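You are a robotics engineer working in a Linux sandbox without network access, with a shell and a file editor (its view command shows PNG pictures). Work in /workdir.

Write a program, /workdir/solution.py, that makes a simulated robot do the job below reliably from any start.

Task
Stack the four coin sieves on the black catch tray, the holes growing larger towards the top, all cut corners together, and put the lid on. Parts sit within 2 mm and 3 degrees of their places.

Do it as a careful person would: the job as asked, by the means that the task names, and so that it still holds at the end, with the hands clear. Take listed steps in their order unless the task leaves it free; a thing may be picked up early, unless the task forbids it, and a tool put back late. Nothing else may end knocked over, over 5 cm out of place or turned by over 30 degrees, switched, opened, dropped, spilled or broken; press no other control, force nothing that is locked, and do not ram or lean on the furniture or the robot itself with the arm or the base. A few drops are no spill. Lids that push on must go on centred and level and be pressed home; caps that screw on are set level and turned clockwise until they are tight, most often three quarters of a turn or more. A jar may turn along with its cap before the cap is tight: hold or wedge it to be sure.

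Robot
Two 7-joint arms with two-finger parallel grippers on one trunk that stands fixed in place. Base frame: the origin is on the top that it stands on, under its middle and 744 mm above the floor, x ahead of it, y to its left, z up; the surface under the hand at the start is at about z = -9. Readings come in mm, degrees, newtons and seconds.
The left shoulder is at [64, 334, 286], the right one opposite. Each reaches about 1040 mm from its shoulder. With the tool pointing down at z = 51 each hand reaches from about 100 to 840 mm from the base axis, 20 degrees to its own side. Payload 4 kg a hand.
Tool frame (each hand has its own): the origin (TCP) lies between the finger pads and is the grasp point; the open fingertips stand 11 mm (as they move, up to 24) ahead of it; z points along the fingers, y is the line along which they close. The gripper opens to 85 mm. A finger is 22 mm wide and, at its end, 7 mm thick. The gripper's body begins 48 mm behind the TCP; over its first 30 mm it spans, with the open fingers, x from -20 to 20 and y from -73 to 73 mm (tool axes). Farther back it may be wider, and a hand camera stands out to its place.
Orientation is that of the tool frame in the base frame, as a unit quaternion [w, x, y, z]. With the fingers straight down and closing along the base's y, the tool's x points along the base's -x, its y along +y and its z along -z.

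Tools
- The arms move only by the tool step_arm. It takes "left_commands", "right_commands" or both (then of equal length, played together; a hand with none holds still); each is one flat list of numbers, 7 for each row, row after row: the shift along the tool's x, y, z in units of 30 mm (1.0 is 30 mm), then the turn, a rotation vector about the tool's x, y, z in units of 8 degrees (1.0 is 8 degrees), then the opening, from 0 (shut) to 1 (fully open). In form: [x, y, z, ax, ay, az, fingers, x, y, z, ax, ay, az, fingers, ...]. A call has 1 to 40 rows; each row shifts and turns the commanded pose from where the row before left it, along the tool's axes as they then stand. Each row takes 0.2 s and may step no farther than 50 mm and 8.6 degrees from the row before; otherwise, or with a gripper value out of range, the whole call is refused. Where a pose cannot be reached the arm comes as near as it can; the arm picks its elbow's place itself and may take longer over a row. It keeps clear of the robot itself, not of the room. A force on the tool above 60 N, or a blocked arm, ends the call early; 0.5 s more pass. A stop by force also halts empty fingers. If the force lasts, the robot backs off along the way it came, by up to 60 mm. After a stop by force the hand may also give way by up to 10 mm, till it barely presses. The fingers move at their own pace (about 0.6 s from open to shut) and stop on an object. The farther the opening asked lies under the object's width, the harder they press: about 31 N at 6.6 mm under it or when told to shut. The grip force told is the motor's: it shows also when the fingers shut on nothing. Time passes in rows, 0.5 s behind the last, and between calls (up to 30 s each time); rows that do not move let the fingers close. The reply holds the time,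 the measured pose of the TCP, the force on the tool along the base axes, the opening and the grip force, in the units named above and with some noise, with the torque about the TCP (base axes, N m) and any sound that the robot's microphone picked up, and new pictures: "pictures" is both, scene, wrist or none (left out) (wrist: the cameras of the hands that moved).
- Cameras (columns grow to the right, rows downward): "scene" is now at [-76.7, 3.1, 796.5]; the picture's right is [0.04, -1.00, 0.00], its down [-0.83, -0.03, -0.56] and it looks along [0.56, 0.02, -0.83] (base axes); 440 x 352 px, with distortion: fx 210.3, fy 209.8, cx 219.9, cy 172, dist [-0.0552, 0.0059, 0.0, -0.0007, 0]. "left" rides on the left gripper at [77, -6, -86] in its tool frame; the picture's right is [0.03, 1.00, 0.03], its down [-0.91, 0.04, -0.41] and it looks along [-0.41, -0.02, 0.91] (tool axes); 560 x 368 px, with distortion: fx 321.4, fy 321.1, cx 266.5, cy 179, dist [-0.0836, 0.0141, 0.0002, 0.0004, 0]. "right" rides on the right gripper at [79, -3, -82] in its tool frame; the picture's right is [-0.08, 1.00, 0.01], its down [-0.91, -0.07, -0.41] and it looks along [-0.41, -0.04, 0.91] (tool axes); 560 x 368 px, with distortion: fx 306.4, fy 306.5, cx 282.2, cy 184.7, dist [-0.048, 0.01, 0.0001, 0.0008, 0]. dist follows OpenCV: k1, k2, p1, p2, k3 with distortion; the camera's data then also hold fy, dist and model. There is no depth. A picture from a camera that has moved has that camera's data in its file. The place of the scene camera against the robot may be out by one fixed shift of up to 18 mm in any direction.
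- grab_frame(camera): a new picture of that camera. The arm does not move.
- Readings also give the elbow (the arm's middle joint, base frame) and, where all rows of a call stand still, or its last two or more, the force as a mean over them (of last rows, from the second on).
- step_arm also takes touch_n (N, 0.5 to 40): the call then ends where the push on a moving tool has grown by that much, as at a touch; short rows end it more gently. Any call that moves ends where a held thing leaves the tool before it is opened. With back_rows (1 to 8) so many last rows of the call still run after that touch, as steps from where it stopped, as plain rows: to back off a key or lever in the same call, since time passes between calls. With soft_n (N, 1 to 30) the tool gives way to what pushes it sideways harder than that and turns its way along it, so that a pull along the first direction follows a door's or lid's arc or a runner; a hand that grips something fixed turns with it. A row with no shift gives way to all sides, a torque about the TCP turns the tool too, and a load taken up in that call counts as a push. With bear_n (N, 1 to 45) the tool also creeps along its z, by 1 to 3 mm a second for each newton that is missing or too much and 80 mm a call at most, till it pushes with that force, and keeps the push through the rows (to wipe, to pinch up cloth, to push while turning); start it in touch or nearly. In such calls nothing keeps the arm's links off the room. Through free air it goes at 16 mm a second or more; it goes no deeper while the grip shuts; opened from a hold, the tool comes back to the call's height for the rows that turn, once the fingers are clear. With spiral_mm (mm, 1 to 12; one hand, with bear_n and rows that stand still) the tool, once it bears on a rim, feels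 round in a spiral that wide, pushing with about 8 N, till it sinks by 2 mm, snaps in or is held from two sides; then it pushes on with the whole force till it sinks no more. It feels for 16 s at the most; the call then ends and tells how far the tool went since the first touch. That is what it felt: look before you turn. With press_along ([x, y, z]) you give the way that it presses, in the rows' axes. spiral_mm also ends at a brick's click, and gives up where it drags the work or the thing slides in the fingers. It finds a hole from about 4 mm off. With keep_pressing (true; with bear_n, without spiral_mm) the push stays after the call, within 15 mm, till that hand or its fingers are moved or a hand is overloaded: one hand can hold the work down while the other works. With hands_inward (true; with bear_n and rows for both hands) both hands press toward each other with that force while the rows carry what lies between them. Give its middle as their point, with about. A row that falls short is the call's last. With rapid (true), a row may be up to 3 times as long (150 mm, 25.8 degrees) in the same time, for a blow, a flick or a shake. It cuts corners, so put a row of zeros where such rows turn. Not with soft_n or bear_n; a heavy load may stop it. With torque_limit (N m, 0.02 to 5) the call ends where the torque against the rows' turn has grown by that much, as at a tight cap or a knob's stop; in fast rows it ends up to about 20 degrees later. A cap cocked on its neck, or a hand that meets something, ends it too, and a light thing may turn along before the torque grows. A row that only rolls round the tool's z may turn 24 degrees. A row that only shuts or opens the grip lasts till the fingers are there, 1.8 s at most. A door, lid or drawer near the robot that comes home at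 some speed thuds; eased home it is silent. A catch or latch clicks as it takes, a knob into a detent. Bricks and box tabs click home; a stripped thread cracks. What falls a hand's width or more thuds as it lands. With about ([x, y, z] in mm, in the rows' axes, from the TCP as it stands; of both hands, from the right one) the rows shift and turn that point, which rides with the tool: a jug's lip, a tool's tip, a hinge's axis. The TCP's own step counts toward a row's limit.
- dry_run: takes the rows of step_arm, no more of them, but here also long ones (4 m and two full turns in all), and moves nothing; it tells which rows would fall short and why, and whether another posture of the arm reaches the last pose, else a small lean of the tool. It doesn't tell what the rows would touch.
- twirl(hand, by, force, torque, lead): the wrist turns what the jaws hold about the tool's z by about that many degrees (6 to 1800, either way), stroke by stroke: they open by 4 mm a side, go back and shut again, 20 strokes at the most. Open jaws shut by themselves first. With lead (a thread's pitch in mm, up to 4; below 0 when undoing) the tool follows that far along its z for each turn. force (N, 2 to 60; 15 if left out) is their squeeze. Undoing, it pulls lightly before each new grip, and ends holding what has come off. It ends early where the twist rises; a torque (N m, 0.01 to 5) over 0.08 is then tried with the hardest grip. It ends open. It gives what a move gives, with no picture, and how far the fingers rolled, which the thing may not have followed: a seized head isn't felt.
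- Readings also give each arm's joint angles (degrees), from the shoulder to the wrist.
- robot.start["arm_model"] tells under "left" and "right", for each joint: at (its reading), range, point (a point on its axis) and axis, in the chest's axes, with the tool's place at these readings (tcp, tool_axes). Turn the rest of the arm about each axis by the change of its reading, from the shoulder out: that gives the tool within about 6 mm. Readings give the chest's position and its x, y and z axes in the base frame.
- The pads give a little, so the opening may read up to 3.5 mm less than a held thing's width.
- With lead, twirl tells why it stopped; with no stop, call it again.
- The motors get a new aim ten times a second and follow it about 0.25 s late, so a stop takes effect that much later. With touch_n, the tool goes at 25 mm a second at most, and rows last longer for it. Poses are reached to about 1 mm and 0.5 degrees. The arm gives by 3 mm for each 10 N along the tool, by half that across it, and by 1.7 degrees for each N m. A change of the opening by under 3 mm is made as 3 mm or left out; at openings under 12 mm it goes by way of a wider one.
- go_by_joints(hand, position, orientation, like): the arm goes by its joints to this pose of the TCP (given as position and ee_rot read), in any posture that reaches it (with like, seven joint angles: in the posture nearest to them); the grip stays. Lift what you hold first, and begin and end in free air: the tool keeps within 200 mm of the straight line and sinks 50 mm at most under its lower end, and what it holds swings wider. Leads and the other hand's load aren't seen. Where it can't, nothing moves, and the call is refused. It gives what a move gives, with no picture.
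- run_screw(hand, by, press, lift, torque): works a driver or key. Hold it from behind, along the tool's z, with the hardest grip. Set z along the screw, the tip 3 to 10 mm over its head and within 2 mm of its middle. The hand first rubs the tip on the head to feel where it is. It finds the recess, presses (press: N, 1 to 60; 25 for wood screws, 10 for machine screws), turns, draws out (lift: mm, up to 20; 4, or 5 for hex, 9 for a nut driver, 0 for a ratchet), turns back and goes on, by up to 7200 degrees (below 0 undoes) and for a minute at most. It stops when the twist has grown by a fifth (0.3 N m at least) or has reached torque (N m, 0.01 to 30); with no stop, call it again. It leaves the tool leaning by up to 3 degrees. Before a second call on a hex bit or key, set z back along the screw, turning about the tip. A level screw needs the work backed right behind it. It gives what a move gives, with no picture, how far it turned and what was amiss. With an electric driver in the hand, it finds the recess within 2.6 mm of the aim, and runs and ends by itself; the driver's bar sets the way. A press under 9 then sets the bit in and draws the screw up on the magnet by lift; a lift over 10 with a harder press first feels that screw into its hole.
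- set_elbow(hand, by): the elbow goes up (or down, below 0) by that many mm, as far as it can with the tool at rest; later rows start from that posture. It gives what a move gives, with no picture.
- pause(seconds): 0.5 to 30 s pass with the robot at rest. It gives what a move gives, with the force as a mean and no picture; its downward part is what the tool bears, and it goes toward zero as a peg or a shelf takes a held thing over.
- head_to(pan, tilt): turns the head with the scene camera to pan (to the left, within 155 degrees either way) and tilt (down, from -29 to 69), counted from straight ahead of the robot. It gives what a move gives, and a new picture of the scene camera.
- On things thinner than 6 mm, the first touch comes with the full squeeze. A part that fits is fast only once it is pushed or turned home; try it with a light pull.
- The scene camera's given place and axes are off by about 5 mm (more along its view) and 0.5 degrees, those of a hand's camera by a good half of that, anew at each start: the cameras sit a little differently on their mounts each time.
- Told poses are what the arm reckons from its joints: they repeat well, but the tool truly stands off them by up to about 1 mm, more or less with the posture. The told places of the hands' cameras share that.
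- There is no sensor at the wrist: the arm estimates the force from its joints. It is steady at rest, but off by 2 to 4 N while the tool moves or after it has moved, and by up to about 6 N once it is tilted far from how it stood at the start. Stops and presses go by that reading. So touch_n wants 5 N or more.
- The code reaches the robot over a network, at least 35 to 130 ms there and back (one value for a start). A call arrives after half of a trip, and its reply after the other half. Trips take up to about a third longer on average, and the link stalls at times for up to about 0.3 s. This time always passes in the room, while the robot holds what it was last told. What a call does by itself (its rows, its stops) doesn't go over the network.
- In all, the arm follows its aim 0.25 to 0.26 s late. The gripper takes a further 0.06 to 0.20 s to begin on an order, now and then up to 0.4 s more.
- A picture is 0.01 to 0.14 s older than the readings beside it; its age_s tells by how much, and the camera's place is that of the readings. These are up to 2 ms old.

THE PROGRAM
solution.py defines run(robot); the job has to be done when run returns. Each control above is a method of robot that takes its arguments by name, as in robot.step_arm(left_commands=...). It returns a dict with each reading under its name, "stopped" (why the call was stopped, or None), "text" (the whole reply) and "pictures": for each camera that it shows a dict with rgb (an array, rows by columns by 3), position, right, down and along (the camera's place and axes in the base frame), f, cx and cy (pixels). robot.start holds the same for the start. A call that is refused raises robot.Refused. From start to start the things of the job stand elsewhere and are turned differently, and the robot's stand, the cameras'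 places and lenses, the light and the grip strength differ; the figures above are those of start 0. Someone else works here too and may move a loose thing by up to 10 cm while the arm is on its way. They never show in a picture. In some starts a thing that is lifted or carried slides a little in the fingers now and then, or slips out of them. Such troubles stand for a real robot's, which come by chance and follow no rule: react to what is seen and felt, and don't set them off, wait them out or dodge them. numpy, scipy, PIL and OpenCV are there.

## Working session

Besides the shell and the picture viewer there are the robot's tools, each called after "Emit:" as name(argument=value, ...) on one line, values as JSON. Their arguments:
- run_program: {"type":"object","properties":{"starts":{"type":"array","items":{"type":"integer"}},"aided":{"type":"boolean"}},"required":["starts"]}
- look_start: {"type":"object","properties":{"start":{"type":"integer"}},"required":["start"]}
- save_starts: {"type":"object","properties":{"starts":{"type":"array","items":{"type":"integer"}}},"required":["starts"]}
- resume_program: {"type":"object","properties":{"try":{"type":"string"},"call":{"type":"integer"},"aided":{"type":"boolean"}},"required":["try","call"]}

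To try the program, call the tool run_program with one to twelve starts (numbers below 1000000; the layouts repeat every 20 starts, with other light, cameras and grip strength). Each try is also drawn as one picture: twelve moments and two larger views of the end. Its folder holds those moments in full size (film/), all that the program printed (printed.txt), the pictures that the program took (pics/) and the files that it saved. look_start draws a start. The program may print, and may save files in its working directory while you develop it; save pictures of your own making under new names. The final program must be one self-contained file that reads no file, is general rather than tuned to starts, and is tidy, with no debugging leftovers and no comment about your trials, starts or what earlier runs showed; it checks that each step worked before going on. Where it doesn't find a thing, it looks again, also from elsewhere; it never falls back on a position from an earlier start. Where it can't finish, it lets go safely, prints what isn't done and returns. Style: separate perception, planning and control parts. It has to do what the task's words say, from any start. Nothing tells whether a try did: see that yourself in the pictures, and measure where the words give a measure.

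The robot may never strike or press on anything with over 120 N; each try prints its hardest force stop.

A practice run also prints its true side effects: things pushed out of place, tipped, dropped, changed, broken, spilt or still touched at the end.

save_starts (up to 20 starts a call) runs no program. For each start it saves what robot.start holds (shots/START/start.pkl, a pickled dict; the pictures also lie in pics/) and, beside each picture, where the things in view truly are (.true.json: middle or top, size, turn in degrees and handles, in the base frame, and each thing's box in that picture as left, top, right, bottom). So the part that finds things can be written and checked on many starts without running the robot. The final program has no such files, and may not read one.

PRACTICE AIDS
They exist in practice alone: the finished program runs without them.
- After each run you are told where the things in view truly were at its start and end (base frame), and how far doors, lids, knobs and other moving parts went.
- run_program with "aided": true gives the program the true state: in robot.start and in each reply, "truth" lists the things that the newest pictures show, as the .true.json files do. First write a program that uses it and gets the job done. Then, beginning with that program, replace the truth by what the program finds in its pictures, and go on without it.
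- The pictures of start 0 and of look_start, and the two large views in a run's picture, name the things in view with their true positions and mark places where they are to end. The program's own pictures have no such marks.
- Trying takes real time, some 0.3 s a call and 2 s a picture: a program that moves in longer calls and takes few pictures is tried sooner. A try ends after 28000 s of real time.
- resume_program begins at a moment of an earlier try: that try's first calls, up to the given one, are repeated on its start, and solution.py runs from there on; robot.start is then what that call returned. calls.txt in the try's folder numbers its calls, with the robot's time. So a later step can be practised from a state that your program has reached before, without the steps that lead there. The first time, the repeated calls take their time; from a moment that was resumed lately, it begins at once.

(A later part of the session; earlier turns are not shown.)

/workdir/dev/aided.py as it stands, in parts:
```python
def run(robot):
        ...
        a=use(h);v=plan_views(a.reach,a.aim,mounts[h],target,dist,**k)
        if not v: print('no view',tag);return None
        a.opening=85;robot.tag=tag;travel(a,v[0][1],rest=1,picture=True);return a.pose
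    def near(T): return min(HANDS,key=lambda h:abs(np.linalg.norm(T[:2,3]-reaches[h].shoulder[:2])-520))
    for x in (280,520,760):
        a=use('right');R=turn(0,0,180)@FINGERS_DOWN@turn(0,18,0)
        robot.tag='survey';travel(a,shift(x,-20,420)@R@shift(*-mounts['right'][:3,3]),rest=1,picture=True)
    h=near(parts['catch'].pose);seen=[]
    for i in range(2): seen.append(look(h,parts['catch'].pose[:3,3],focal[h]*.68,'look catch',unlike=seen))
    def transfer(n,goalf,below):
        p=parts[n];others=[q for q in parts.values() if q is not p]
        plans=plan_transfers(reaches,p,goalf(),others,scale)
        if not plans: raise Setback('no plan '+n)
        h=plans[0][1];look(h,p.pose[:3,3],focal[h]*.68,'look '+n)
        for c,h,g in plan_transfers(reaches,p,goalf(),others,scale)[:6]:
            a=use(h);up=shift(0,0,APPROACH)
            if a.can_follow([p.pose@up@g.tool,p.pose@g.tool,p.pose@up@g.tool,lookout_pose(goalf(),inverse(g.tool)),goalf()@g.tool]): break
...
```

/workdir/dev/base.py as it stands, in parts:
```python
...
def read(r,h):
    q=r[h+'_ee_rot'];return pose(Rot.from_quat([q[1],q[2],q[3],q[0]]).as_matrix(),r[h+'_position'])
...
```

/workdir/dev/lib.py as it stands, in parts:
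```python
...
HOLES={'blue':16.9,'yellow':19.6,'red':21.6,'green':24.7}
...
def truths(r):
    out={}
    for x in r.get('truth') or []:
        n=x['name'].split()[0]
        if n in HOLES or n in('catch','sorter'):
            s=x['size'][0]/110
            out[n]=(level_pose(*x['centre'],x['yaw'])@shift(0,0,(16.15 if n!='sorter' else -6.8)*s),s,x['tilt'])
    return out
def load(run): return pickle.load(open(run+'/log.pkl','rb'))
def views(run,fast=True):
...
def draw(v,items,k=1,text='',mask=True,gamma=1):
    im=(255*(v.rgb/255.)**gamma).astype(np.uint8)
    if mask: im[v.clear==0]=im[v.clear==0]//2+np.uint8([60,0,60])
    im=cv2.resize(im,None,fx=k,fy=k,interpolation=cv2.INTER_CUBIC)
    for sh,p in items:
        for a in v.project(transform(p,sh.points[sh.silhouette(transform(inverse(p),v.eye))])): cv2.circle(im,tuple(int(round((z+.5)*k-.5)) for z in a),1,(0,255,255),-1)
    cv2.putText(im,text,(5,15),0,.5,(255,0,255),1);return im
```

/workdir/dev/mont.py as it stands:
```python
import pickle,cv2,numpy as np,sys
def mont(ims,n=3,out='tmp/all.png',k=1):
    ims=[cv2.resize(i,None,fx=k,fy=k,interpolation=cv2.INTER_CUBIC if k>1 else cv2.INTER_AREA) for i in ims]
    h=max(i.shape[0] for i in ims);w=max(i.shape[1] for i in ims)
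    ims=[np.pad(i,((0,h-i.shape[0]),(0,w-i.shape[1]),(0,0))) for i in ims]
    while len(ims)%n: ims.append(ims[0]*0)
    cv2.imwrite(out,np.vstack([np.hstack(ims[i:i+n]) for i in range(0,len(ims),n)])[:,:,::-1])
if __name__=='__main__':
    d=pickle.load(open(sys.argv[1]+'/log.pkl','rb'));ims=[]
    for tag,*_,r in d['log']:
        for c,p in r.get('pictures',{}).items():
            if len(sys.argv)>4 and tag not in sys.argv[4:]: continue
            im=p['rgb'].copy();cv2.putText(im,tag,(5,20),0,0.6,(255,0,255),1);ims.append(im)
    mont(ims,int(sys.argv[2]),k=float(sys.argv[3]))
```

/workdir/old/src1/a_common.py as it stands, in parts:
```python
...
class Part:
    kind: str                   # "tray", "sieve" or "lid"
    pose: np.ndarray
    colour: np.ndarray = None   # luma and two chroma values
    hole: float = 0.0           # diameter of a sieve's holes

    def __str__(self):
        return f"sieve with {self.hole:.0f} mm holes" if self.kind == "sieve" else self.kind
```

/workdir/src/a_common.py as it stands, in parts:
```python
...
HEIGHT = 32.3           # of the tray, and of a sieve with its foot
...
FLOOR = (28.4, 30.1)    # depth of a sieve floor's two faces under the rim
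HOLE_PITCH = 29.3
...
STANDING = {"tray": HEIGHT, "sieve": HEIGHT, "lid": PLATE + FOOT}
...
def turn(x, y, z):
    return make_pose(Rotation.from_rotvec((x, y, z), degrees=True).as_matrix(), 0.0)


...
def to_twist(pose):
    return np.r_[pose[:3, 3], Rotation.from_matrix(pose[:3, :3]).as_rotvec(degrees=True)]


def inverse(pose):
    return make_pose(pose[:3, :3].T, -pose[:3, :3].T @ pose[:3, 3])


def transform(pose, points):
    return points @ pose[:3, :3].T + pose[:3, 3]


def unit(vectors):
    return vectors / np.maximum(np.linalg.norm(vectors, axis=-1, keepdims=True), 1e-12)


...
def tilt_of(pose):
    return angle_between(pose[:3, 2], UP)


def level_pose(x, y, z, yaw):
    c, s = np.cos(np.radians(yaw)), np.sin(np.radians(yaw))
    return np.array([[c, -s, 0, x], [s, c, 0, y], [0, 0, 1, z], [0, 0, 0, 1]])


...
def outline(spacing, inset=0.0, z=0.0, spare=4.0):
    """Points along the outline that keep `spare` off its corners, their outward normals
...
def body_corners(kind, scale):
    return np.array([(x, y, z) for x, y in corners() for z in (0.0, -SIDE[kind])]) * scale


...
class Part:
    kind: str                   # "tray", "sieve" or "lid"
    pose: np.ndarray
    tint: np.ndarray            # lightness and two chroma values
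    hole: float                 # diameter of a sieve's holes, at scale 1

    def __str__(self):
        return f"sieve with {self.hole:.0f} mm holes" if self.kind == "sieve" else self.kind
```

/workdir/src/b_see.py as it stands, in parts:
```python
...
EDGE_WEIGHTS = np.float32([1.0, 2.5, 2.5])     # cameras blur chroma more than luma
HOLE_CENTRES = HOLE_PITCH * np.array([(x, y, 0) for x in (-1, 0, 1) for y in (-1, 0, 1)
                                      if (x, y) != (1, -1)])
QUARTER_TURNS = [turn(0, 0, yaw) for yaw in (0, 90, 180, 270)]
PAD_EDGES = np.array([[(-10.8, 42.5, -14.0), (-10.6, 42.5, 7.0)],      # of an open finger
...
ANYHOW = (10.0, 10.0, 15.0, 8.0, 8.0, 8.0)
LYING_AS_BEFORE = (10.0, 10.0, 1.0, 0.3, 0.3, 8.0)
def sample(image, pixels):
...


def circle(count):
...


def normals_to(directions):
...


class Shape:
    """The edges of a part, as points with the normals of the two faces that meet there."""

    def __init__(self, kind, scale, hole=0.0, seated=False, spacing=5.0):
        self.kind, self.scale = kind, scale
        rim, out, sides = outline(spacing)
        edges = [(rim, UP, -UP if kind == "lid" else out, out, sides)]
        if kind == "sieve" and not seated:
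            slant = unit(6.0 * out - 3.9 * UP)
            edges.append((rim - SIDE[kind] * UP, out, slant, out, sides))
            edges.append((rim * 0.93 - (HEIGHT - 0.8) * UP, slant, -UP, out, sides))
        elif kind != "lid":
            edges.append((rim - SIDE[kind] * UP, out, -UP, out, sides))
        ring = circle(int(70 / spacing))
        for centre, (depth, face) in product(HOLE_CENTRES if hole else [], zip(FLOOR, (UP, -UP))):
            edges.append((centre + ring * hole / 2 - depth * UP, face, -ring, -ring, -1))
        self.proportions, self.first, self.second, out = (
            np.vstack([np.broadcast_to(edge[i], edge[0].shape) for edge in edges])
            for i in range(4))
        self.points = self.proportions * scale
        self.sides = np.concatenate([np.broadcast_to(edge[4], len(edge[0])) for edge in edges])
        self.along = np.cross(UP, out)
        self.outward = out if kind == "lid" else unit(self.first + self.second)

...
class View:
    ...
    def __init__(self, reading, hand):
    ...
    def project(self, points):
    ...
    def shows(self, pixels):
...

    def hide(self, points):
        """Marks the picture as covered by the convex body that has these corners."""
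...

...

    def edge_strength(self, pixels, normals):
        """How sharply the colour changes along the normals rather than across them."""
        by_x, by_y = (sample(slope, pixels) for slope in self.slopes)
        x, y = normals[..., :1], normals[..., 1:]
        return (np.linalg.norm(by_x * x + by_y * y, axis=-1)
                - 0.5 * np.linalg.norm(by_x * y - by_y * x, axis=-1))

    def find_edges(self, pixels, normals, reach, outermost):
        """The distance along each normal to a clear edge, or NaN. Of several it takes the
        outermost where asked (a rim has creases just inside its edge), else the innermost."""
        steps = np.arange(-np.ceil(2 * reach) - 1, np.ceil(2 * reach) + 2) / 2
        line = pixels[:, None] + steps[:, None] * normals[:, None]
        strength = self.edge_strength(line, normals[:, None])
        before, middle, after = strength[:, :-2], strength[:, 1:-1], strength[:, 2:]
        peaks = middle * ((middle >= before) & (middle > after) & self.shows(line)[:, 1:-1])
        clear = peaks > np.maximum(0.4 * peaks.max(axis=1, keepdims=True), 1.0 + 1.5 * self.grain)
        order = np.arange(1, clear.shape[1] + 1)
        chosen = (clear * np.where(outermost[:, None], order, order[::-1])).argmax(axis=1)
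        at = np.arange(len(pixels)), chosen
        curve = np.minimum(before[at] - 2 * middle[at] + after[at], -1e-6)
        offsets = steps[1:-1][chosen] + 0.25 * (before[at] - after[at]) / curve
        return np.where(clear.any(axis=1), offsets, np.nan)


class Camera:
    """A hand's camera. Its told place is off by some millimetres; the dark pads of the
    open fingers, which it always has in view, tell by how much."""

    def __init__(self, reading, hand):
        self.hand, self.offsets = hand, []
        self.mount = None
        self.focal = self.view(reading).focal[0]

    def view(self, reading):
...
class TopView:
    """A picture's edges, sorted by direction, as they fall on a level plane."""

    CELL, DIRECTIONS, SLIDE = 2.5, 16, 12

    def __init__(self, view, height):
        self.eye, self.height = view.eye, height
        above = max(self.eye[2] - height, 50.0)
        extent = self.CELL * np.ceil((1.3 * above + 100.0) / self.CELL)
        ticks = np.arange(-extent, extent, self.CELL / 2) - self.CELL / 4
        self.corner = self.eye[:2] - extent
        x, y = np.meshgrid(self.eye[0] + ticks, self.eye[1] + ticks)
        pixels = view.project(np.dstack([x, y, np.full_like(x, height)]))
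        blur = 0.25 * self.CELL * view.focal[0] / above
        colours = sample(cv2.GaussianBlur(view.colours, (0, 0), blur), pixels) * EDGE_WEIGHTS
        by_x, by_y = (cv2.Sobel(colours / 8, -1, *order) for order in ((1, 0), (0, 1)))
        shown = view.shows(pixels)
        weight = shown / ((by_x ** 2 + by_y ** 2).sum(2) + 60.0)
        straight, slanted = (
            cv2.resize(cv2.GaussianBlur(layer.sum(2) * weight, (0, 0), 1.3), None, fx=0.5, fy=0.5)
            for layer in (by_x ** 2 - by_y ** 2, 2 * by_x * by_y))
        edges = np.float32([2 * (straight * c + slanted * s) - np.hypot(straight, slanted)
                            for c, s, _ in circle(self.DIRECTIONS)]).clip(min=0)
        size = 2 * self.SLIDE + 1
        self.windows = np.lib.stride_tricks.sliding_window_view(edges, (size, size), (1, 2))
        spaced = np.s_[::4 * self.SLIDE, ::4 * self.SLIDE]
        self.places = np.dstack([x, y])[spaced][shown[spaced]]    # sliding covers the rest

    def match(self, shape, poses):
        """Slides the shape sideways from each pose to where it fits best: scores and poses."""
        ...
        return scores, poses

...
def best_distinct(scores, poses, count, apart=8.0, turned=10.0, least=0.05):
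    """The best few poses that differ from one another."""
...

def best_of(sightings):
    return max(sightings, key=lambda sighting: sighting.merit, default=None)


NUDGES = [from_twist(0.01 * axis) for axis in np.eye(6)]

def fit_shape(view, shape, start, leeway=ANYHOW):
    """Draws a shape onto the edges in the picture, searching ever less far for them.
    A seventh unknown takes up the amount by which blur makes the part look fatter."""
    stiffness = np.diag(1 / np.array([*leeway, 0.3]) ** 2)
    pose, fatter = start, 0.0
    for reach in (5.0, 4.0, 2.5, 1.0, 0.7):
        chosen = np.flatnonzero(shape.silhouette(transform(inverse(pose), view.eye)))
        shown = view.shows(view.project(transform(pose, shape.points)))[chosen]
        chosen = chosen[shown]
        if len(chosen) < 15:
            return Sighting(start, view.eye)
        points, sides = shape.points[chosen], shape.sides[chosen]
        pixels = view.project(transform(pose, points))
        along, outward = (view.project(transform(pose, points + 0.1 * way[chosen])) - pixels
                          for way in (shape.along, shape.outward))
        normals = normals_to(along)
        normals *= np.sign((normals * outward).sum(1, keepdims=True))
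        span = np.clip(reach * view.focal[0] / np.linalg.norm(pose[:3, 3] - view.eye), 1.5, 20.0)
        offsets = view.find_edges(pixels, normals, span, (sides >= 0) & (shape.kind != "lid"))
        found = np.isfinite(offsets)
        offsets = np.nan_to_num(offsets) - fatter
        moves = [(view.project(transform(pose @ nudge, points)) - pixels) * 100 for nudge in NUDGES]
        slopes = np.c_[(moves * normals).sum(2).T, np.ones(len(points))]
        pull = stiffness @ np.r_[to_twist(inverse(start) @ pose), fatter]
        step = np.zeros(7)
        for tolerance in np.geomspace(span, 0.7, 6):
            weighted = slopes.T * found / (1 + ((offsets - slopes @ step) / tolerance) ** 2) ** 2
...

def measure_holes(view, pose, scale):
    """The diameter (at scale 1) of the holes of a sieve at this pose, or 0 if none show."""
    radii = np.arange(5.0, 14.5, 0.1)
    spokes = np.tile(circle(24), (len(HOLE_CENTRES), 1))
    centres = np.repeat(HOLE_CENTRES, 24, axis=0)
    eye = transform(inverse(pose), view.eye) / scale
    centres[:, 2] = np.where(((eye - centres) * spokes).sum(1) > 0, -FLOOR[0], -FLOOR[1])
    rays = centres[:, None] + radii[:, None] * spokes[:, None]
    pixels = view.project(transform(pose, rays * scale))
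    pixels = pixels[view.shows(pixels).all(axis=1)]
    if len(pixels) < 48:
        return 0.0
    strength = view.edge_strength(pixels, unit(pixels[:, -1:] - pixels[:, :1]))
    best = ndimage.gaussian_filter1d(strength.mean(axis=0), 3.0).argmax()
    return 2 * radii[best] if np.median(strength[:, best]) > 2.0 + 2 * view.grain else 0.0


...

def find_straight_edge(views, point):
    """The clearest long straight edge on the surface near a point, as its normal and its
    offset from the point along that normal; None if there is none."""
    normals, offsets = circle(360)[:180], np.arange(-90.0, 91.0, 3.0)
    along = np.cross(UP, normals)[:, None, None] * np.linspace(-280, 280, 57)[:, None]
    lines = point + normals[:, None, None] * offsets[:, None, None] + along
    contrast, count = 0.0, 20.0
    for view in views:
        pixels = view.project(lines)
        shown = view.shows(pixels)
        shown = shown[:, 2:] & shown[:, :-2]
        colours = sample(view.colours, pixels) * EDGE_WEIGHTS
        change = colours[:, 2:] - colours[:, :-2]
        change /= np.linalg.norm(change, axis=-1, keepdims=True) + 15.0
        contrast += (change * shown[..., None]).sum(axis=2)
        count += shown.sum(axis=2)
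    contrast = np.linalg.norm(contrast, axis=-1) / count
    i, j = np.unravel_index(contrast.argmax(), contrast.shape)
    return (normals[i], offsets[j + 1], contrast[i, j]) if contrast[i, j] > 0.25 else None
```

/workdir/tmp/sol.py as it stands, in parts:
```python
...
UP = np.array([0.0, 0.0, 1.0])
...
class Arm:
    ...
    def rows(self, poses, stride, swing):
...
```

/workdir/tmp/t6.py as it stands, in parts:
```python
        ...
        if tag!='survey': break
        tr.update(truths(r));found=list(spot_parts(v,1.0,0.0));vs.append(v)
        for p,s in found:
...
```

View /workdir/tmp/all.png

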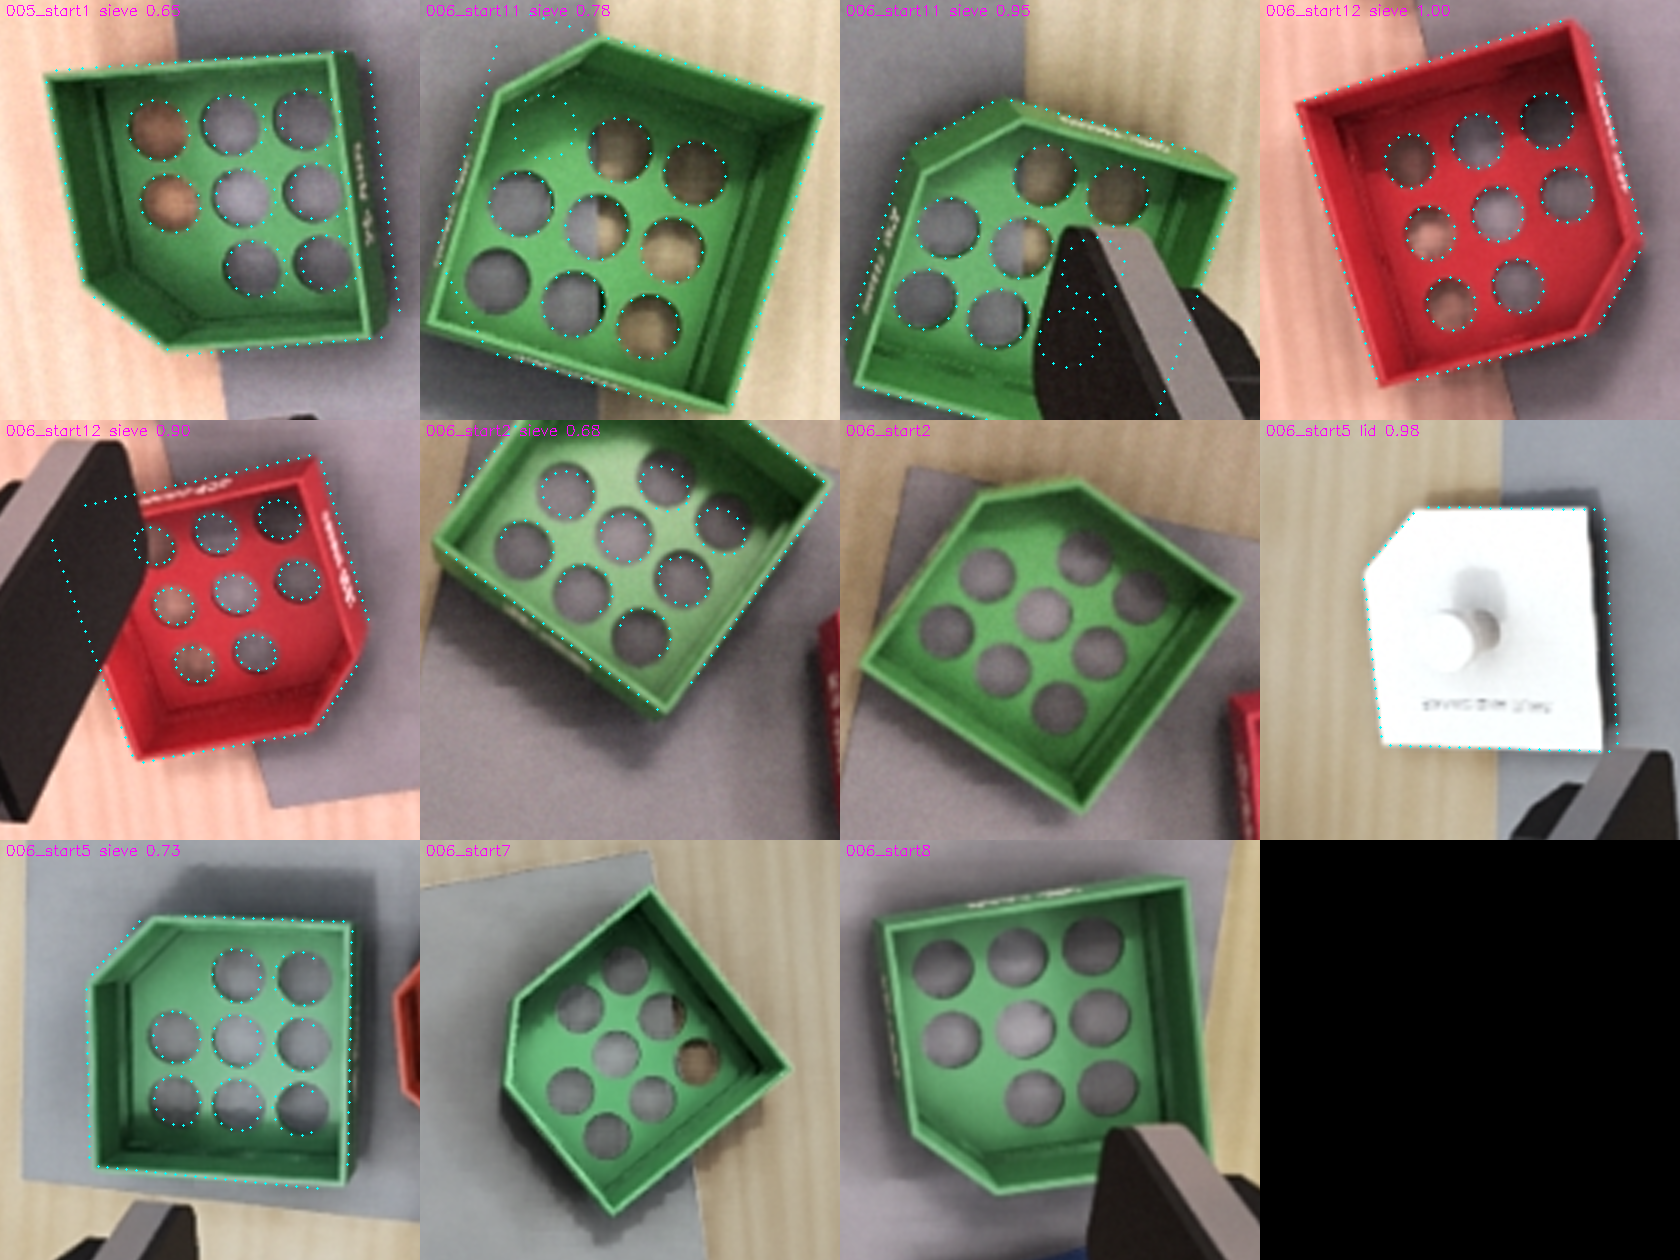

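```bash
cd /workdir && python3 - <<'EOF'
p='/workdir/src/b_see.py';s=open(p).read()
def rep(a,b):
    global s
    assert s.count(a)==1,(s.count(a),a);s=s.replace(a,b)
rep('''    def __init__(self, kind, scale, hole=0.0, seated=False, spacing=5.0):
        self.kind, self.scale = kind, scale
''','''    def __init__(self, part, scale, seated=False, spacing=5.0):
        kind, hole = part.kind, part.hole
        self.scale = scale
        self.hue = np.float32(unit(part.tint * (0, 1, 1))) if kind == "sieve" else None
''')
a=s.index('    def edge_strength');b=s.index('class Camera')
s=s[:a]+'''    def colour_of(self, pose, scale):
        """The colour of the part at this pose."""
        pixels = self.project(transform(pose, INSIDE_RIM * scale))
        colours = sample(self.colours, pixels)[self.shows(pixels)]
        return np.median(colours, axis=0) if len(colours) else np.zeros(3)

    def edge_strength(self, pixels, normals, toward=None):
        """How sharply the colour changes along the normals rather than across them:
        in any way, or toward a given direction among the colours."""
        by_x, by_y = (sample(slope, pixels) for slope in self.slopes)
        x, y = normals[..., :1], normals[..., 1:]
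        along, across = by_x * x + by_y * y, by_x * y - by_y * x
        if toward is None:
            return np.linalg.norm(along, axis=-1) - 0.5 * np.linalg.norm(across, axis=-1)
        return (along * toward).sum(-1) - 0.5 * abs((across * toward).sum(-1))

    def find_edges(self, pixels, normals, reach, toward, outermost):
        """The distance along each normal to a clear edge, or NaN. `toward` tells for a colour
        which way it has to change. Of several edges it takes the innermost, or where asked
        the outermost (a sieve's rim has creases just inside its edge)."""
        steps = np.arange(-np.ceil(2 * reach) - 1, np.ceil(2 * reach) + 2) / 2
        line = pixels[:, None] + steps[:, None] * normals[:, None]
        strength = self.edge_strength(line, normals[:, None], toward(sample(self.colours, line)))
        before, middle, after = strength[:, :-2], strength[:, 1:-1], strength[:, 2:]
        peaks = middle * ((middle >= before) & (middle > after) & self.shows(line)[:, 1:-1])
        clear = peaks > np.maximum(0.4 * peaks.max(axis=1, keepdims=True), 1.0 + self.grain)
        order = np.arange(1, clear.shape[1] + 1)
        chosen = (clear * np.where(outermost[:, None], order, order[::-1])).argmax(axis=1)
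        at = np.arange(len(pixels)), chosen
        curve = np.minimum(before[at] - 2 * middle[at] + after[at], -1e-6)
        offsets = steps[1:-1][chosen] + 0.25 * (before[at] - after[at]) / curve
        return np.where(clear.any(axis=1), offsets, np.nan)


'''+s[b:]
rep('''QUARTER_TURNS =''','''INSIDE_RIM = np.vstack([outline(6.0, inset)[0] for inset in (2, 5, 8, 11)])
QUARTER_TURNS =''')
rep('''    """A picture's edges, sorted by direction, as they fall on a level plane."""''','''    """A picture's edges (all, or those of one hue) as they fall on a level plane,
    sorted by direction."""''')
rep("def __init__(self, view, height):","def __init__(self, view, height, hue=None):")
rep('''        by_x, by_y = (cv2.Sobel(colours / 8, -1, *order) for order in ((1, 0), (0, 1)))
''','''        if hue is not None:
            colours = colours @ np.outer(hue, 2 * hue)
        by_x, by_y = (cv2.Sobel(colours / 8, -1, *order) for order in ((1, 0), (0, 1)))
''')
rep('''    pose, fatter = start, 0.0
    for reach in (5.0, 4.0, 2.5, 1.0, 0.7):
''','''    own_colour = view.colour_of(start, shape.scale)

    def toward(colours):
        if shape.hue is None:
            return unit((colours - own_colour) * EDGE_WEIGHTS)
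        return -shape.hue if reach > FINE else None

    pose, fatter = start, 0.0
    for reach in (5.0, 4.0, 2.5, 1.0, 0.7):
''')
rep('''        offsets = view.find_edges(pixels, normals, span, (sides >= 0) & (shape.kind != "lid"))''',
'''        creased = (sides >= 0) & (shape.hue is not None)
        offsets = view.find_edges(pixels, normals, span, toward, creased)''')
a=s.index('def measure_holes');b=s.index('def find_straight_edge')
s=s[:a]+'''FINE = 1.0


def measure_holes(view, shape, pose):
    """The diameter (at scale 1) of the holes of a sieve at this pose, or 0 if none show."""
    radii = np.arange(5.0, 14.5, 0.1)
    spokes = np.tile(circle(24), (len(HOLE_CENTRES), 1))
    centres = np.repeat(HOLE_CENTRES, 24, axis=0)
    eye = transform(inverse(pose), view.eye) / shape.scale
    centres[:, 2] = np.where(((eye - centres) * spokes).sum(1) > 0, -FLOOR[0], -FLOOR[1])
    rays = centres[:, None] + radii[:, None] * spokes[:, None]
    pixels = view.project(transform(pose, rays * shape.scale))
    pixels = pixels[view.shows(pixels).all(axis=1)]
    if len(pixels) < 48:
        return 0.0
    strength = view.edge_strength(pixels, unit(pixels[:, -1:] - pixels[:, :1]), shape.hue)
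    best = ndimage.gaussian_filter1d(strength.mean(axis=0), 3.0).argmax()
    return 2 * radii[best] if np.median(strength[:, best]) > 1.5 else 0.0


def tint(colours):
    """Colours in terms that hardly change with the light."""
    luma = colours[..., :1] + 20.0
    return np.concatenate([0.3 * np.log(luma / 100.0), colours[..., 1:] / luma], axis=-1)


def search(view, part, scale, starts, turns=QUARTER_TURNS, seated=False, leeway=ANYHOW, tries=3):
    """The best sighting of a part within sliding distance of the starts, turned by any of
    the turns."""
    coarse, fine = (Shape(part, scale, seated, spacing) for spacing in (12.0, 5.0))
    top = TopView(view, np.mean([start[2, 3] for start in starts]), coarse.hue)
    poses = best_distinct(*top.match(coarse, starts), tries) or starts[:1]
    return max((fit_shape(view, fine, pose @ twist, leeway) for pose, twist in product(poses, turns)),
               key=lambda sighting: sighting.merit)


def lying_poses(places, heights):
    """Level poses that, with the quarter turns, face every way."""
    return [level_pose(*place, height, yaw)
            for place, height, yaw in product(places, heights, range(0, 90, 6))]


def spot_parts(view):
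    """The parts in an overview picture, each with its sighting, all taken to be at scale 1.
    They lie about level with the robot's foot."""
    top = TopView(view, HEIGHT / 2)
    matches = [top.match(Shape(Part(kind), 1.0, spacing=12.0),
                         lying_poses(top.places, STANDING[kind] + np.array([-10, 10])))
               for kind in ("tray", "lid")]
    scores, poses = map(np.concatenate, zip(*matches))
    for pose in best_distinct(scores, poses, 8, apart=80.0, turned=120.0, least=0.15):
        shade = tint(view.colour_of(pose, 1.0))
        kind = "sieve" if np.linalg.norm(shade[1:]) > 0.11 else "tray" if shade[0] < 0 else "lid"
        part = Part(kind, pose, shade, 0.7 * HOLE_PITCH if kind == "sieve" else 0.0)
        heights = STANDING[kind] + np.arange(-24, 36, 12)
        sighting = search(view, part, 1.0, lying_poses([pose[:2, 3]], heights))
        if kind == "sieve":
            part.hole = measure_holes(view, Shape(part, 1.0), sighting.pose)
            sighting = fit_shape(view, Shape(part, 1.0), sighting.pose)
        if sighting.matched > 0.7 and sighting.sides >= 4 and (part.hole or kind != "sieve"):
            part.pose, part.tint = sighting.pose, tint(view.colour_of(sighting.pose, 1.0))
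            yield part, sighting


'''+s[b:]
rep('''def best_of(sightings):
    return max(sightings, key=lambda sighting: sighting.merit, default=None)


''','')
open(p,'w').write(s)
p='/workdir/src/a_common.py';s=open(p).read()
rep('''    pose: np.ndarray
    tint: np.ndarray            # l''','''    pose: np.ndarray = None
    tint: np.ndarray = None     # l''')
rep("    hole: float                 #","    hole: float = 0.0           #")
open(p,'w').write(s)
EOF
sed -i 's/spot_parts(v,1.0,0.0)/spot_parts(v)/; /margin/d' tmp/t6.py; python3 tmp/t6.py
cat > tmp/t1.py <<'EOF'
import sys;sys.path.insert(0,'dev')
from lib import *
def parts_of(run):
    P={};tr=truths(load(run)['start'])
    for i,tag,r,v in views(run):
        if tag!='survey': break
        for n,(T,s,t) in tr.items():
            w=v.shows(v.project(transform(T,INSIDE_RIM))).mean()
            if w>P.get(n,(0,))[0]: P[n]=(w,Part(kind(n),T,tint(v.colour_of(T,s)),HOLES.get(n,0)))
    return {n:p for n,(w,p) in P.items()}
if __name__=='__main__':
  sol.FINE=float(sys.argv[1]);st=defaultdict(list);ims=[]
  for run in sorted(glob.glob('runs/00[56]_*')):
    P=parts_of(run);rows=[]
    for i,tag,r,v in views(run):
        w=tag.split();tr=truths(r)
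        if w[0] in('survey','dropped'): continue
        for j,n in enumerate(w[1:]):
            if n not in tr: continue
            T,s,tilt=tr[n]
            if tilt>0: continue
            seated=w[0]=='check' or j==1
            f=search(v,P[n],s,[T@turn(0,0,a) for a in(-3,0,3)],[np.eye(4)],seated,LYING_AS_BEFORE if j else ANYHOW,1)
            e=to_twist(inverse(T)@f.pose)
            rows.append(((w[0]+str(j),n),[f.matched,f.in_view,f.sides,tilt_of(f.pose),abs(e[5]),e[2],np.hypot(*e[:2])]))
            if f.matched<.7 or tilt_of(f.pose)>1.5: ims.append(draw(v,[(Shape(P[n],s,seated),f.pose)],1,f'{run[5:]} {tag} {n} m{f.matched:.2f} t{tilt_of(f.pose):.1f}/{tilt}'))
            if w[0]=='hover' and j==0: v.hide(transform(f.pose,body_corners(kind(n),s)))
    z0=np.median([b[5] for a,b in rows] or [0])
    for a,b in rows: b[5]-=z0;st[a].append(b)
  for k,a in sorted(st.items()): a=np.array(a);print('%-7s%-7s%2d'%(*k,len(a)),'min',a.min(0)[:3],'m %.2f tilt %.2f/%.2f yaw %.1f z %+.2f+-%.2f xy %.1f/%.1f'%(np.median(a[:,0]),np.median(a[:,3]),a[:,3].max(),a[:,4].max(),a[:,5].mean(),a[:,5].std(),np.median(a[:,6]),a[:,6].max()))
  print(len(ims));mont(ims[:9],3,out='tmp/all%s.png'%sys.argv[1])
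EOF
python3 tmp/t1.py 1 > tmp/o1 & sleep 1; python3 tmp/t1.py 0 > tmp/o0; wait; cat tmp/o1 tmp/o0
```

```text
005_start1 bl 0.96/0.86/5 h16.8 c0.36 | bl 1.00/0.50/4 h16.8 c0.35 | ca 0.98/1.00/5 -0.25 c0.03 | ca 1.00/0.83/5 -0.18 c0.03 | gr 0.93/1.00/5 h24.0 c0.20 | re 0.98/1.00/5 h21.4 c0.56 | so 1.00/1.00/5 0.30 c0.00 | ye 0.94/1.00/4 h18.6 c0.26 | ye 1.00/1.00/5 h19.0 c0.32 6.4s
005_start14 bl 0.97/1.00/5 h16.6 c0.37 | bl 0.99/0.93/5 h16.8 c0.42 | ca 0.93/1.00/5 -0.22 c0.01 | ca 0.98/0.64/4 -0.22 c0.01 | gr 0.89/0.72/5 h23.6 c0.25 | re 1.00/0.89/4 h21.0 c0.61 | so 1.00/1.00/5 0.30 c0.01 | ye 1.00/1.00/5 h19.2 c0.36 5.9s
006_start10 bl 0.89/1.00/4 h16.6 c0.34 | ca 1.00/1.00/5 -0.19 c0.03 | ca 1.00/1.00/5 -0.27 c0.02 | gr 0.92/1.00/5 h24.0 c0.25 | re 0.97/0.95/5 h21.2 c0.62 | so 1.00/1.00/5 0.30 c0.01 | ye 0.98/1.00/5 h18.8 c0.30 | ye 1.00/1.00/5 h19.0 c0.33 6.2s
006_start11 bl 1.00/1.00/5 h16.6 c0.41 | ca 0.96/1.00/5 -0.26 c0.03 | gr 0.89/1.00/4 h23.8 c0.23 | gr 0.94/0.67/5 h23.8 c0.23 | re 0.99/1.00/5 h21.4 c0.66 | so 1.00/1.00/5 0.26 c0.03 | ye 0.99/1.00/5 h19.2 c0.29 5.5s
006_start12 bl 0.99/1.00/5 h16.4 c0.41 | ca 1.00/0.54/4 -0.20 c0.05 | ca 1.00/1.00/5 -0.24 c0.05 | gr 0.95/1.00/5 h23.8 c0.18 | re 0.95/0.84/5 h21.2 c0.65 | re 1.00/1.00/5 h21.2 c0.67 | so 1.00/0.74/5 0.26 c0.05 | so 1.00/1.00/5 0.27 c0.05 | ye 1.00/1.00/5 h19.0 c0.31 5.5s
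006_start2 bl 0.93/1.00/4 h16.4 c0.35 | ca 0.83/1.00/4 -0.25 c0.04 | re 0.98/1.00/5 h21.2 c0.53 | so 1.00/0.98/5 0.29 c0.04 | so 1.00/1.00/5 0.25 c0.05 | ye 1.00/1.00/5 h18.4 c0.29 5.7s
006_start3 bl 0.89/1.00/4 h17.0 c0.48 | bl 0.98/0.91/4 h16.8 c0.44 | ca 0.92/1.00/5 -0.21 c0.03 | ca 1.00/0.92/5 -0.18 c0.02 | gr 0.89/1.00/4 h23.6 c0.30 | re 1.00/1.00/5 h21.2 c0.76 | so 1.00/1.00/5 0.29 c0.03 | ye 1.00/1.00/5 h19.0 c0.36 5.6s
006_start4 bl 0.91/1.00/4 h16.2 c0.36 | ca 0.94/0.80/5 -0.19 c0.02 | gr 0.93/1.00/5 h23.0 c0.20 | gr 0.95/0.84/4 h23.0 c0.14 | re 1.00/0.95/5 h20.6 c0.52 | so 1.00/0.69/4 0.29 c0.01 | so 1.00/1.00/5 0.30 c0.00 | ye 0.99/0.93/4 h18.4 c0.25 | ye 1.00/0.53/5 h18.6 c0.25 5.7s
006_start5 bl 0.92/0.95/5 h16.6 c0.36 | ca 0.91/1.00/5 -0.16 c0.01 | re 0.96/0.85/4 h20.4 c0.26 | re 1.00/1.00/5 h21.0 c0.49 | so 1.00/0.96/5 0.30 c0.00 | ye 1.00/1.00/5 h18.8 c0.26 5.7s
006_start6 bl 1.00/1.00/5 h16.2 c0.43 | ca 0.84/1.00/5 -0.23 c0.02 | gr 0.87/0.85/4 h23.6 c0.18 | re 0.98/1.00/5 h21.2 c0.60 | so 1.00/0.74/4 0.30 c0.01 | so 1.00/0.85/5 0.28 c0.01 | ye 1.00/1.00/5 h18.8 c0.28 5.5s
006_start7 BAD bl 0.89/0.85/4 h16.2 c0.37 | BAD ca 0.75/0.81/4 -0.08 c0.02 | bl 0.89/1.00/4 h16.4 c0.41 | ca 0.90/1.00/5 -0.30 c0.02 | re 1.00/1.00/5 h21.0 c0.57 | so 1.00/1.00/5 0.28 c0.01 | so 1.00/1.00/5 0.30 c0.01 | ye 0.99/0.94/5 h19.0 c0.28 | ye 1.00/1.00/5 h18.8 c0.29 5.8s
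006_start8 bl 0.99/1.00/5 h16.8 c0.37 | ca 1.00/0.53/4 -0.13 c0.02 | ca 1.00/1.00/5 -0.25 c0.02 | gr 0.86/0.92/4 h23.6 c0.20 | re 1.00/1.00/5 h21.0 c0.58 | so 1.00/0.78/4 0.30 c0.01 | so 1.00/0.85/5 0.30 c0.00 | ye 1.00/1.00/5 h18.8 c0.29 5.4s
006_start9 BAD re 0.95/0.77/4 h20.0 c0.29 | bl 0.99/0.99/5 h16.8 c0.50 | ca 0.97/1.00/5 -0.20 c0.02 | gr 0.98/1.00/5 h24.2 c0.27 | re 1.00/1.00/5 h21.0 c0.66 | so 1.00/1.00/5 0.30 c0.00 | ye 1.00/1.00/5 h19.0 c0.32 5.4s
check0 blue   11 min [0.91 1.   4.  ] m 1.00 tilt 0.42/0.65 yaw 0.6 z -0.44+-0.63 xy 1.0/2.2
check0 catch   4 min [0.72 1.   3.  ] m 0.76 tilt 3.22/4.85 yaw 0.7 z -9.52+-2.50 xy 4.2/8.9
check0 green   6 min [0.85 1.   3.  ] m 0.98 tilt 0.32/0.80 yaw 0.3 z -0.25+-0.63 xy 0.4/1.7
check0 red     7 min [0.94 1.   4.  ] m 0.95 tilt 0.46/0.67 yaw 0.4 z +0.11+-0.30 xy 0.8/1.4
check0 sorter  6 min [0.97 1.   5.  ] m 1.00 tilt 0.32/0.77 yaw 0.5 z -0.73+-0.49 xy 0.9/2.6
check0 yellow  9 min [0.98 1.   5.  ] m 1.00 tilt 0.69/1.15 yaw 0.7 z -0.23+-0.47 xy 1.1/2.6
hover0 blue   10 min [0.72 0.61 2.  ] m 0.83 tilt 0.84/1.29 yaw 0.5 z -0.26+-0.48 xy 0.9/1.7
hover0 catch   3 min [0.61 0.31 1.  ] m 0.79 tilt 1.46/2.18 yaw 0.1 z -0.21+-0.05 xy 4.4/6.1
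hover0 green   5 min [0.71 0.61 2.  ] m 0.75 tilt 0.94/1.22 yaw 0.5 z +0.12+-0.49 xy 0.8/1.3
hover0 red     6 min [0.78 0.56 2.  ] m 0.85 tilt 0.36/0.87 yaw 0.3 z -0.61+-0.56 xy 0.4/1.0
hover0 sorter  4 min [0.98 0.71 3.  ] m 1.00 tilt 0.48/0.63 yaw 0.4 z -0.83+-0.80 xy 0.8/1.9
hover0 yellow  9 min [0.75 0.63 2.  ] m 0.84 tilt 0.63/1.24 yaw 0.6 z -0.93+-0.76 xy 1.2/1.7
hover1 blue   10 min [0. 0. 0.] m 0.97 tilt 0.07/0.25 yaw 3.0 z +0.03+-0.45 xy 0.6/1.6
hover1 catch  13 min [0.09 0.28 0.  ] m 0.83 tilt 0.03/0.13 yaw 3.4 z +0.04+-0.89 xy 3.3/32.5
hover1 green   6 min [0.28 0.24 1.  ] m 0.93 tilt 0.04/0.11 yaw 0.3 z +0.20+-0.47 xy 0.6/2.4
hover1 red     7 min [0. 0. 0.] m 0.95 tilt 0.06/0.16 yaw 3.0 z +0.63+-0.32 xy 0.6/1.0
hover1 yellow  8 min [0. 0. 0.] m 0.97 tilt 0.04/0.14 yaw 3.0 z +0.37+-0.41 xy 0.6/25.1
look0  blue   12 min [0.92 1.   4.  ] m 0.99 tilt 0.37/0.82 yaw 0.7 z +0.40+-0.59 xy 0.7/2.1
look0  catch  24 min [0.72 0.94 4.  ] m 0.86 tilt 2.29/8.14 yaw 1.3 z -7.24+-2.67 xy 3.7/10.1
look0  green   7 min [0.91 1.   4.  ] m 1.00 tilt 0.26/0.59 yaw 0.5 z +0.35+-0.58 xy 0.8/2.0
look0  red     7 min [0.98 0.97 5.  ] m 1.00 tilt 0.30/0.62 yaw 0.7 z +0.56+-0.40 xy 0.7/1.3
look0  sorter  5 min [1.   0.99 5.  ] m 1.00 tilt 0.34/0.42 yaw 0.6 z -0.36+-0.25 xy 0.7/2.5
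look0  yellow  9 min [1. 1. 5.] m 1.00 tilt 0.42/0.57 yaw 0.5 z +0.54+-0.51 xy 1.0/1.8
pre0   blue   13 min [0.9  0.45 2.  ] m 0.96 tilt 0.28/1.13 yaw 0.7 z +0.54+-0.50 xy 0.7/1.5
pre0   catch   2 min [0.64 0.76 3.  ] m 0.75 tilt 1.72/2.43 yaw 0.3 z -4.13+-0.53 xy 4.4/7.3
pre0   green   7 min [0.95 0.8  4.  ] m 0.96 tilt 0.41/0.54 yaw 0.5 z +0.51+-0.46 xy 0.8/1.2
pre0   red     7 min [0.89 0.76 4.  ] m 0.97 tilt 0.28/0.51 yaw 0.7 z +0.61+-0.48 xy 0.6/1.1
pre0   sorter  5 min [1.  0.8 4. ] m 1.00 tilt 0.38/0.58 yaw 0.6 z -0.63+-0.46 xy 0.7/2.1
pre0   yellow  9 min [0.94 0.81 4.  ] m 0.97 tilt 0.24/0.49 yaw 0.6 z +0.52+-0.40 xy 0.8/1.2
37
check0 blue   11 min [0.9 1.  4. ] m 0.97 tilt 0.35/0.80 yaw 0.6 z -0.51+-0.61 xy 1.0/2.2
check0 catch   4 min [0.72 1.   3.  ] m 0.76 tilt 3.22/4.85 yaw 0.7 z -9.41+-2.46 xy 4.2/8.9
check0 green   6 min [0.92 1.   4.  ] m 0.98 tilt 0.43/0.89 yaw 0.3 z -0.22+-0.54 xy 0.4/1.7
check0 red     7 min [0.91 1.   4.  ] m 0.97 tilt 0.51/0.65 yaw 0.4 z +0.24+-0.26 xy 0.8/1.4
check0 sorter  6 min [0.97 1.   5.  ] m 1.00 tilt 0.32/0.77 yaw 0.5 z -0.58+-0.48 xy 0.9/2.6
check0 yellow  9 min [0.84 1.   4.  ] m 0.99 tilt 0.79/1.59 yaw 0.7 z -0.50+-0.65 xy 1.1/2.8
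hover0 blue   10 min [0.63 0.61 1.  ] m 0.85 tilt 0.61/1.07 yaw 0.6 z -0.25+-0.51 xy 1.0/1.6
hover0 catch   3 min [0.61 0.31 1.  ] m 0.79 tilt 1.46/2.18 yaw 0.1 z -0.10+-0.07 xy 4.4/6.1
hover0 green   5 min [0.7  0.61 2.  ] m 0.78 tilt 0.46/0.99 yaw 0.3 z -0.06+-0.55 xy 0.9/1.3
hover0 red     6 min [0.76 0.56 2.  ] m 0.85 tilt 0.55/0.86 yaw 0.5 z -0.22+-0.43 xy 0.4/1.0
hover0 sorter  4 min [0.98 0.71 3.  ] m 1.00 tilt 0.48/0.63 yaw 0.4 z -0.71+-0.76 xy 0.8/1.9
hover0 yellow  9 min [0.8  0.63 2.  ] m 0.85 tilt 0.64/1.31 yaw 0.5 z -0.95+-0.62 xy 1.2/1.7
hover1 blue   10 min [0. 0. 0.] m 0.96 tilt 0.07/0.23 yaw 3.0 z +0.11+-0.52 xy 0.6/1.6
hover1 catch  13 min [0.09 0.28 0.  ] m 0.83 tilt 0.03/0.13 yaw 3.4 z +0.17+-0.92 xy 3.3/32.5
hover1 green   6 min [0.28 0.24 1.  ] m 0.90 tilt 0.05/0.08 yaw 0.3 z +0.30+-0.49 xy 0.6/2.4
hover1 red     7 min [0. 0. 0.] m 0.96 tilt 0.06/0.17 yaw 3.0 z +0.79+-0.37 xy 0.5/1.1
hover1 yellow  8 min [0. 0. 0.] m 0.97 tilt 0.04/0.15 yaw 3.0 z +0.52+-0.35 xy 0.6/25.1
look0  blue   12 min [0.92 1.   4.  ] m 0.97 tilt 0.29/0.69 yaw 0.7 z +0.57+-0.51 xy 0.7/2.2
look0  catch  24 min [0.72 0.94 4.  ] m 0.86 tilt 2.29/8.14 yaw 1.3 z -7.10+-2.66 xy 3.7/10.1
look0  green   7 min [0.94 1.   5.  ] m 1.00 tilt 0.32/0.64 yaw 0.5 z +0.40+-0.49 xy 0.8/1.9
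look0  red     7 min [0.98 0.97 5.  ] m 1.00 tilt 0.30/0.69 yaw 0.7 z +0.74+-0.41 xy 0.8/1.3
look0  sorter  5 min [1.   0.99 5.  ] m 1.00 tilt 0.34/0.42 yaw 0.6 z -0.23+-0.21 xy 0.7/2.5
look0  yellow  9 min [0.98 1.   5.  ] m 1.00 tilt 0.61/0.87 yaw 0.5 z +0.50+-0.54 xy 0.9/1.7
pre0   blue   13 min [0.92 0.45 2.  ] m 0.98 tilt 0.27/1.23 yaw 0.7 z +0.40+-0.45 xy 0.6/1.4
pre0   catch   2 min [0.64 0.76 3.  ] m 0.75 tilt 1.72/2.43 yaw 0.3 z -3.99+-0.57 xy 4.4/7.3
pre0   green   7 min [0.86 0.8  4.  ] m 0.94 tilt 0.40/1.05 yaw 0.5 z +0.26+-0.48 xy 0.8/1.3
pre0   red     7 min [0.9  0.76 4.  ] m 0.97 tilt 0.29/0.50 yaw 0.7 z +0.69+-0.44 xy 0.6/1.1
pre0   sorter  5 min [1.  0.8 4. ] m 1.00 tilt 0.38/0.58 yaw 0.6 z -0.50+-0.44 xy 0.7/2.1
pre0   yellow  9 min [0.92 0.81 4.  ] m 0.96 tilt 0.51/0.95 yaw 0.5 z +0.28+-0.35 xy 0.7/1.2
40
```

```bash
cd /workdir && python3 - <<'EOF'
p='/workdir/src/b_see.py';s=open(p).read()
def rep(a,b):
    global s
    assert s.count(a)==1,(s.count(a),a);s=s.replace(a,b)
rep("        self.scale = scale\n","        self.kind, self.scale = kind, scale\n")
rep("(shape.hue is not None)\n",'(shape.kind != "lid")\n')
rep("(a sieve's rim has","(a rim has")
open(p,'w').write(s)
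EOF
cat > tmp/t8.py <<'EOF'
import sys;sys.path.insert(0,'dev')
from lib import *
from t1 import parts_of
# where does the true silhouette lie on near sides? print (view angle, offset in mm outward of the rim edge, perpendicular to the ray)
D=defaultdict(list)
for run in sorted(glob.glob('runs/00[56]_*')):
    P=parts_of(run)
    for i,tag,r,v in views(run):
        w=tag.split();tr=truths(r)
        for n in (tr if w[0] in('survey',) or tag=='look catch' else w[1:2]):
            if n=='sorter' or n not in tr: continue
            T,s,tilt=tr[n]
            if tilt or w[0]=='check' or v.shows(v.project(transform(T,INSIDE_RIM))).mean()<.4: continue
            sh=Shape(P[n],s);f=fit_shape(v,sh,T,(3,3,1,.3,.3,2))
            if f.matched<.7: continue
            e=transform(inverse(f.pose),v.eye);rim,out,sides=outline(5,spare=18)
            for k in range(4):
                p=rim[sides==k]*s;o=out[sides==k][0];a=np.degrees(np.arctan2((e-p[0])@o,e[2]))
                d=o*np.cos(np.radians(a))-UP*np.sin(np.radians(a))
                exp=max(0,25.6*np.sin(np.radians(a)));ts=np.arange(-3,4,.1)+exp
                px=v.project(transform(f.pose,p[:,None]+ts[:,None]*d*s));ok=v.shows(px).all(1)
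                if ok.sum()<7: continue
                nn=normals_to(px[-1,30]-px[0,30]);nn*=np.sign(nn@(px[0,-1]-px[0,0]))
                st=v.edge_strength(px[ok],nn,-sh.hue if n!='catch' else np.float32([1,0,0])).mean(0)
                D[n=='catch',int(np.floor(a/5)*5)].append(ts[st.argmax()]-exp)
for k,a in sorted(D.items()):
    if len(a)>2: print(k,len(a),np.percentile(a,[10,50,90]))
EOF
python3 tmp/t8.py > tmp/o8 & sleep 1; python3 tmp/t1.py 1 | grep catch; wait; cat tmp/o8
```

```text
check0 catch   4 min [0.79 1.   4.  ] m 0.85 tilt 0.70/3.71 yaw 0.4 z -0.79+-0.79 xy 0.6/1.3
hover0 catch   3 min [0.44 0.28 1.  ] m 0.71 tilt 0.78/2.17 yaw 0.6 z -0.16+-0.05 xy 1.8/8.6
hover1 catch  13 min [0.09 0.28 0.  ] m 0.98 tilt 0.03/0.10 yaw 4.3 z +0.26+-0.49 xy 1.3/32.5
look0  catch  24 min [0.64 0.92 3.  ] m 0.91 tilt 1.50/6.71 yaw 0.9 z -1.06+-1.43 xy 1.1/3.2
pre0   catch   2 min [0.97 0.76 5.  ] m 0.97 tilt 0.57/0.84 yaw 0.5 z -0.28+-0.62 xy 1.1/1.6
(False, -50) 5 [-0.42 -0.2   0.08]
(False, -45) 23 [-0.28 -0.1   0.  ]
(False, -40) 15 [-0.1  0.   0.3]
(False, -35) 23 [-0.18  0.    0.38]
(False, -30) 38 [-0.2  0.   0.4]
(False, -25) 30 [-0.1  0.1  0.3]
(False, -20) 58 [0.   0.1  0.43]
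(False, -15) 68 [-0.1  0.1  0.4]
(False, -10) 53 [-0.18  0.1   0.3 ]
(False, -5) 67 [-0.1   0.    0.44]
(False, 0) 55 [-0.8  -0.3   0.16]
(False, 5) 48 [-3.   -0.8  -0.27]
(False, 10) 36 [-3.  -0.9 -0.2]
(False, 15) 19 [-0.88 -0.2   0.02]
(False, 20) 14 [-0.87 -0.4  -0.09]
(False, 25) 8 [-1.23 -1.   -0.4 ]
(False, 30) 6 [-1.3 -1.1 -0.4]
(False, 35) 3 [-0.96 -0.8  -0.8 ]
(False, 40) 5 [-0.96 -0.6  -0.34]
(False, 45) 3 [-0.48 -0.4  -0.16]
(True, -45) 3 [-0.74 -0.1   0.06]
(True, -35) 8 [-0.96 -0.45 -0.1 ]
(True, -30) 20 [-1.22 -0.25  0.1 ]
(True, -25) 21 [-2.3 -0.2  0. ]
(True, -20) 12 [-2.95 -0.4  -0.1 ]
(True, -15) 12 [-2.71 -0.15  0.  ]
(True, -10) 16 [-1.5  -0.35  0.  ]
(True, -5) 19 [-1.82 -0.2   0.  ]
(True, 0) 16 [-2.8  -0.85  0.05]
(True, 5) 14 [-2.94  0.    0.5 ]
(True, 10) 5 [0.   0.4  0.62]
(True, 20) 3 [0.62 0.7  1.02]
```

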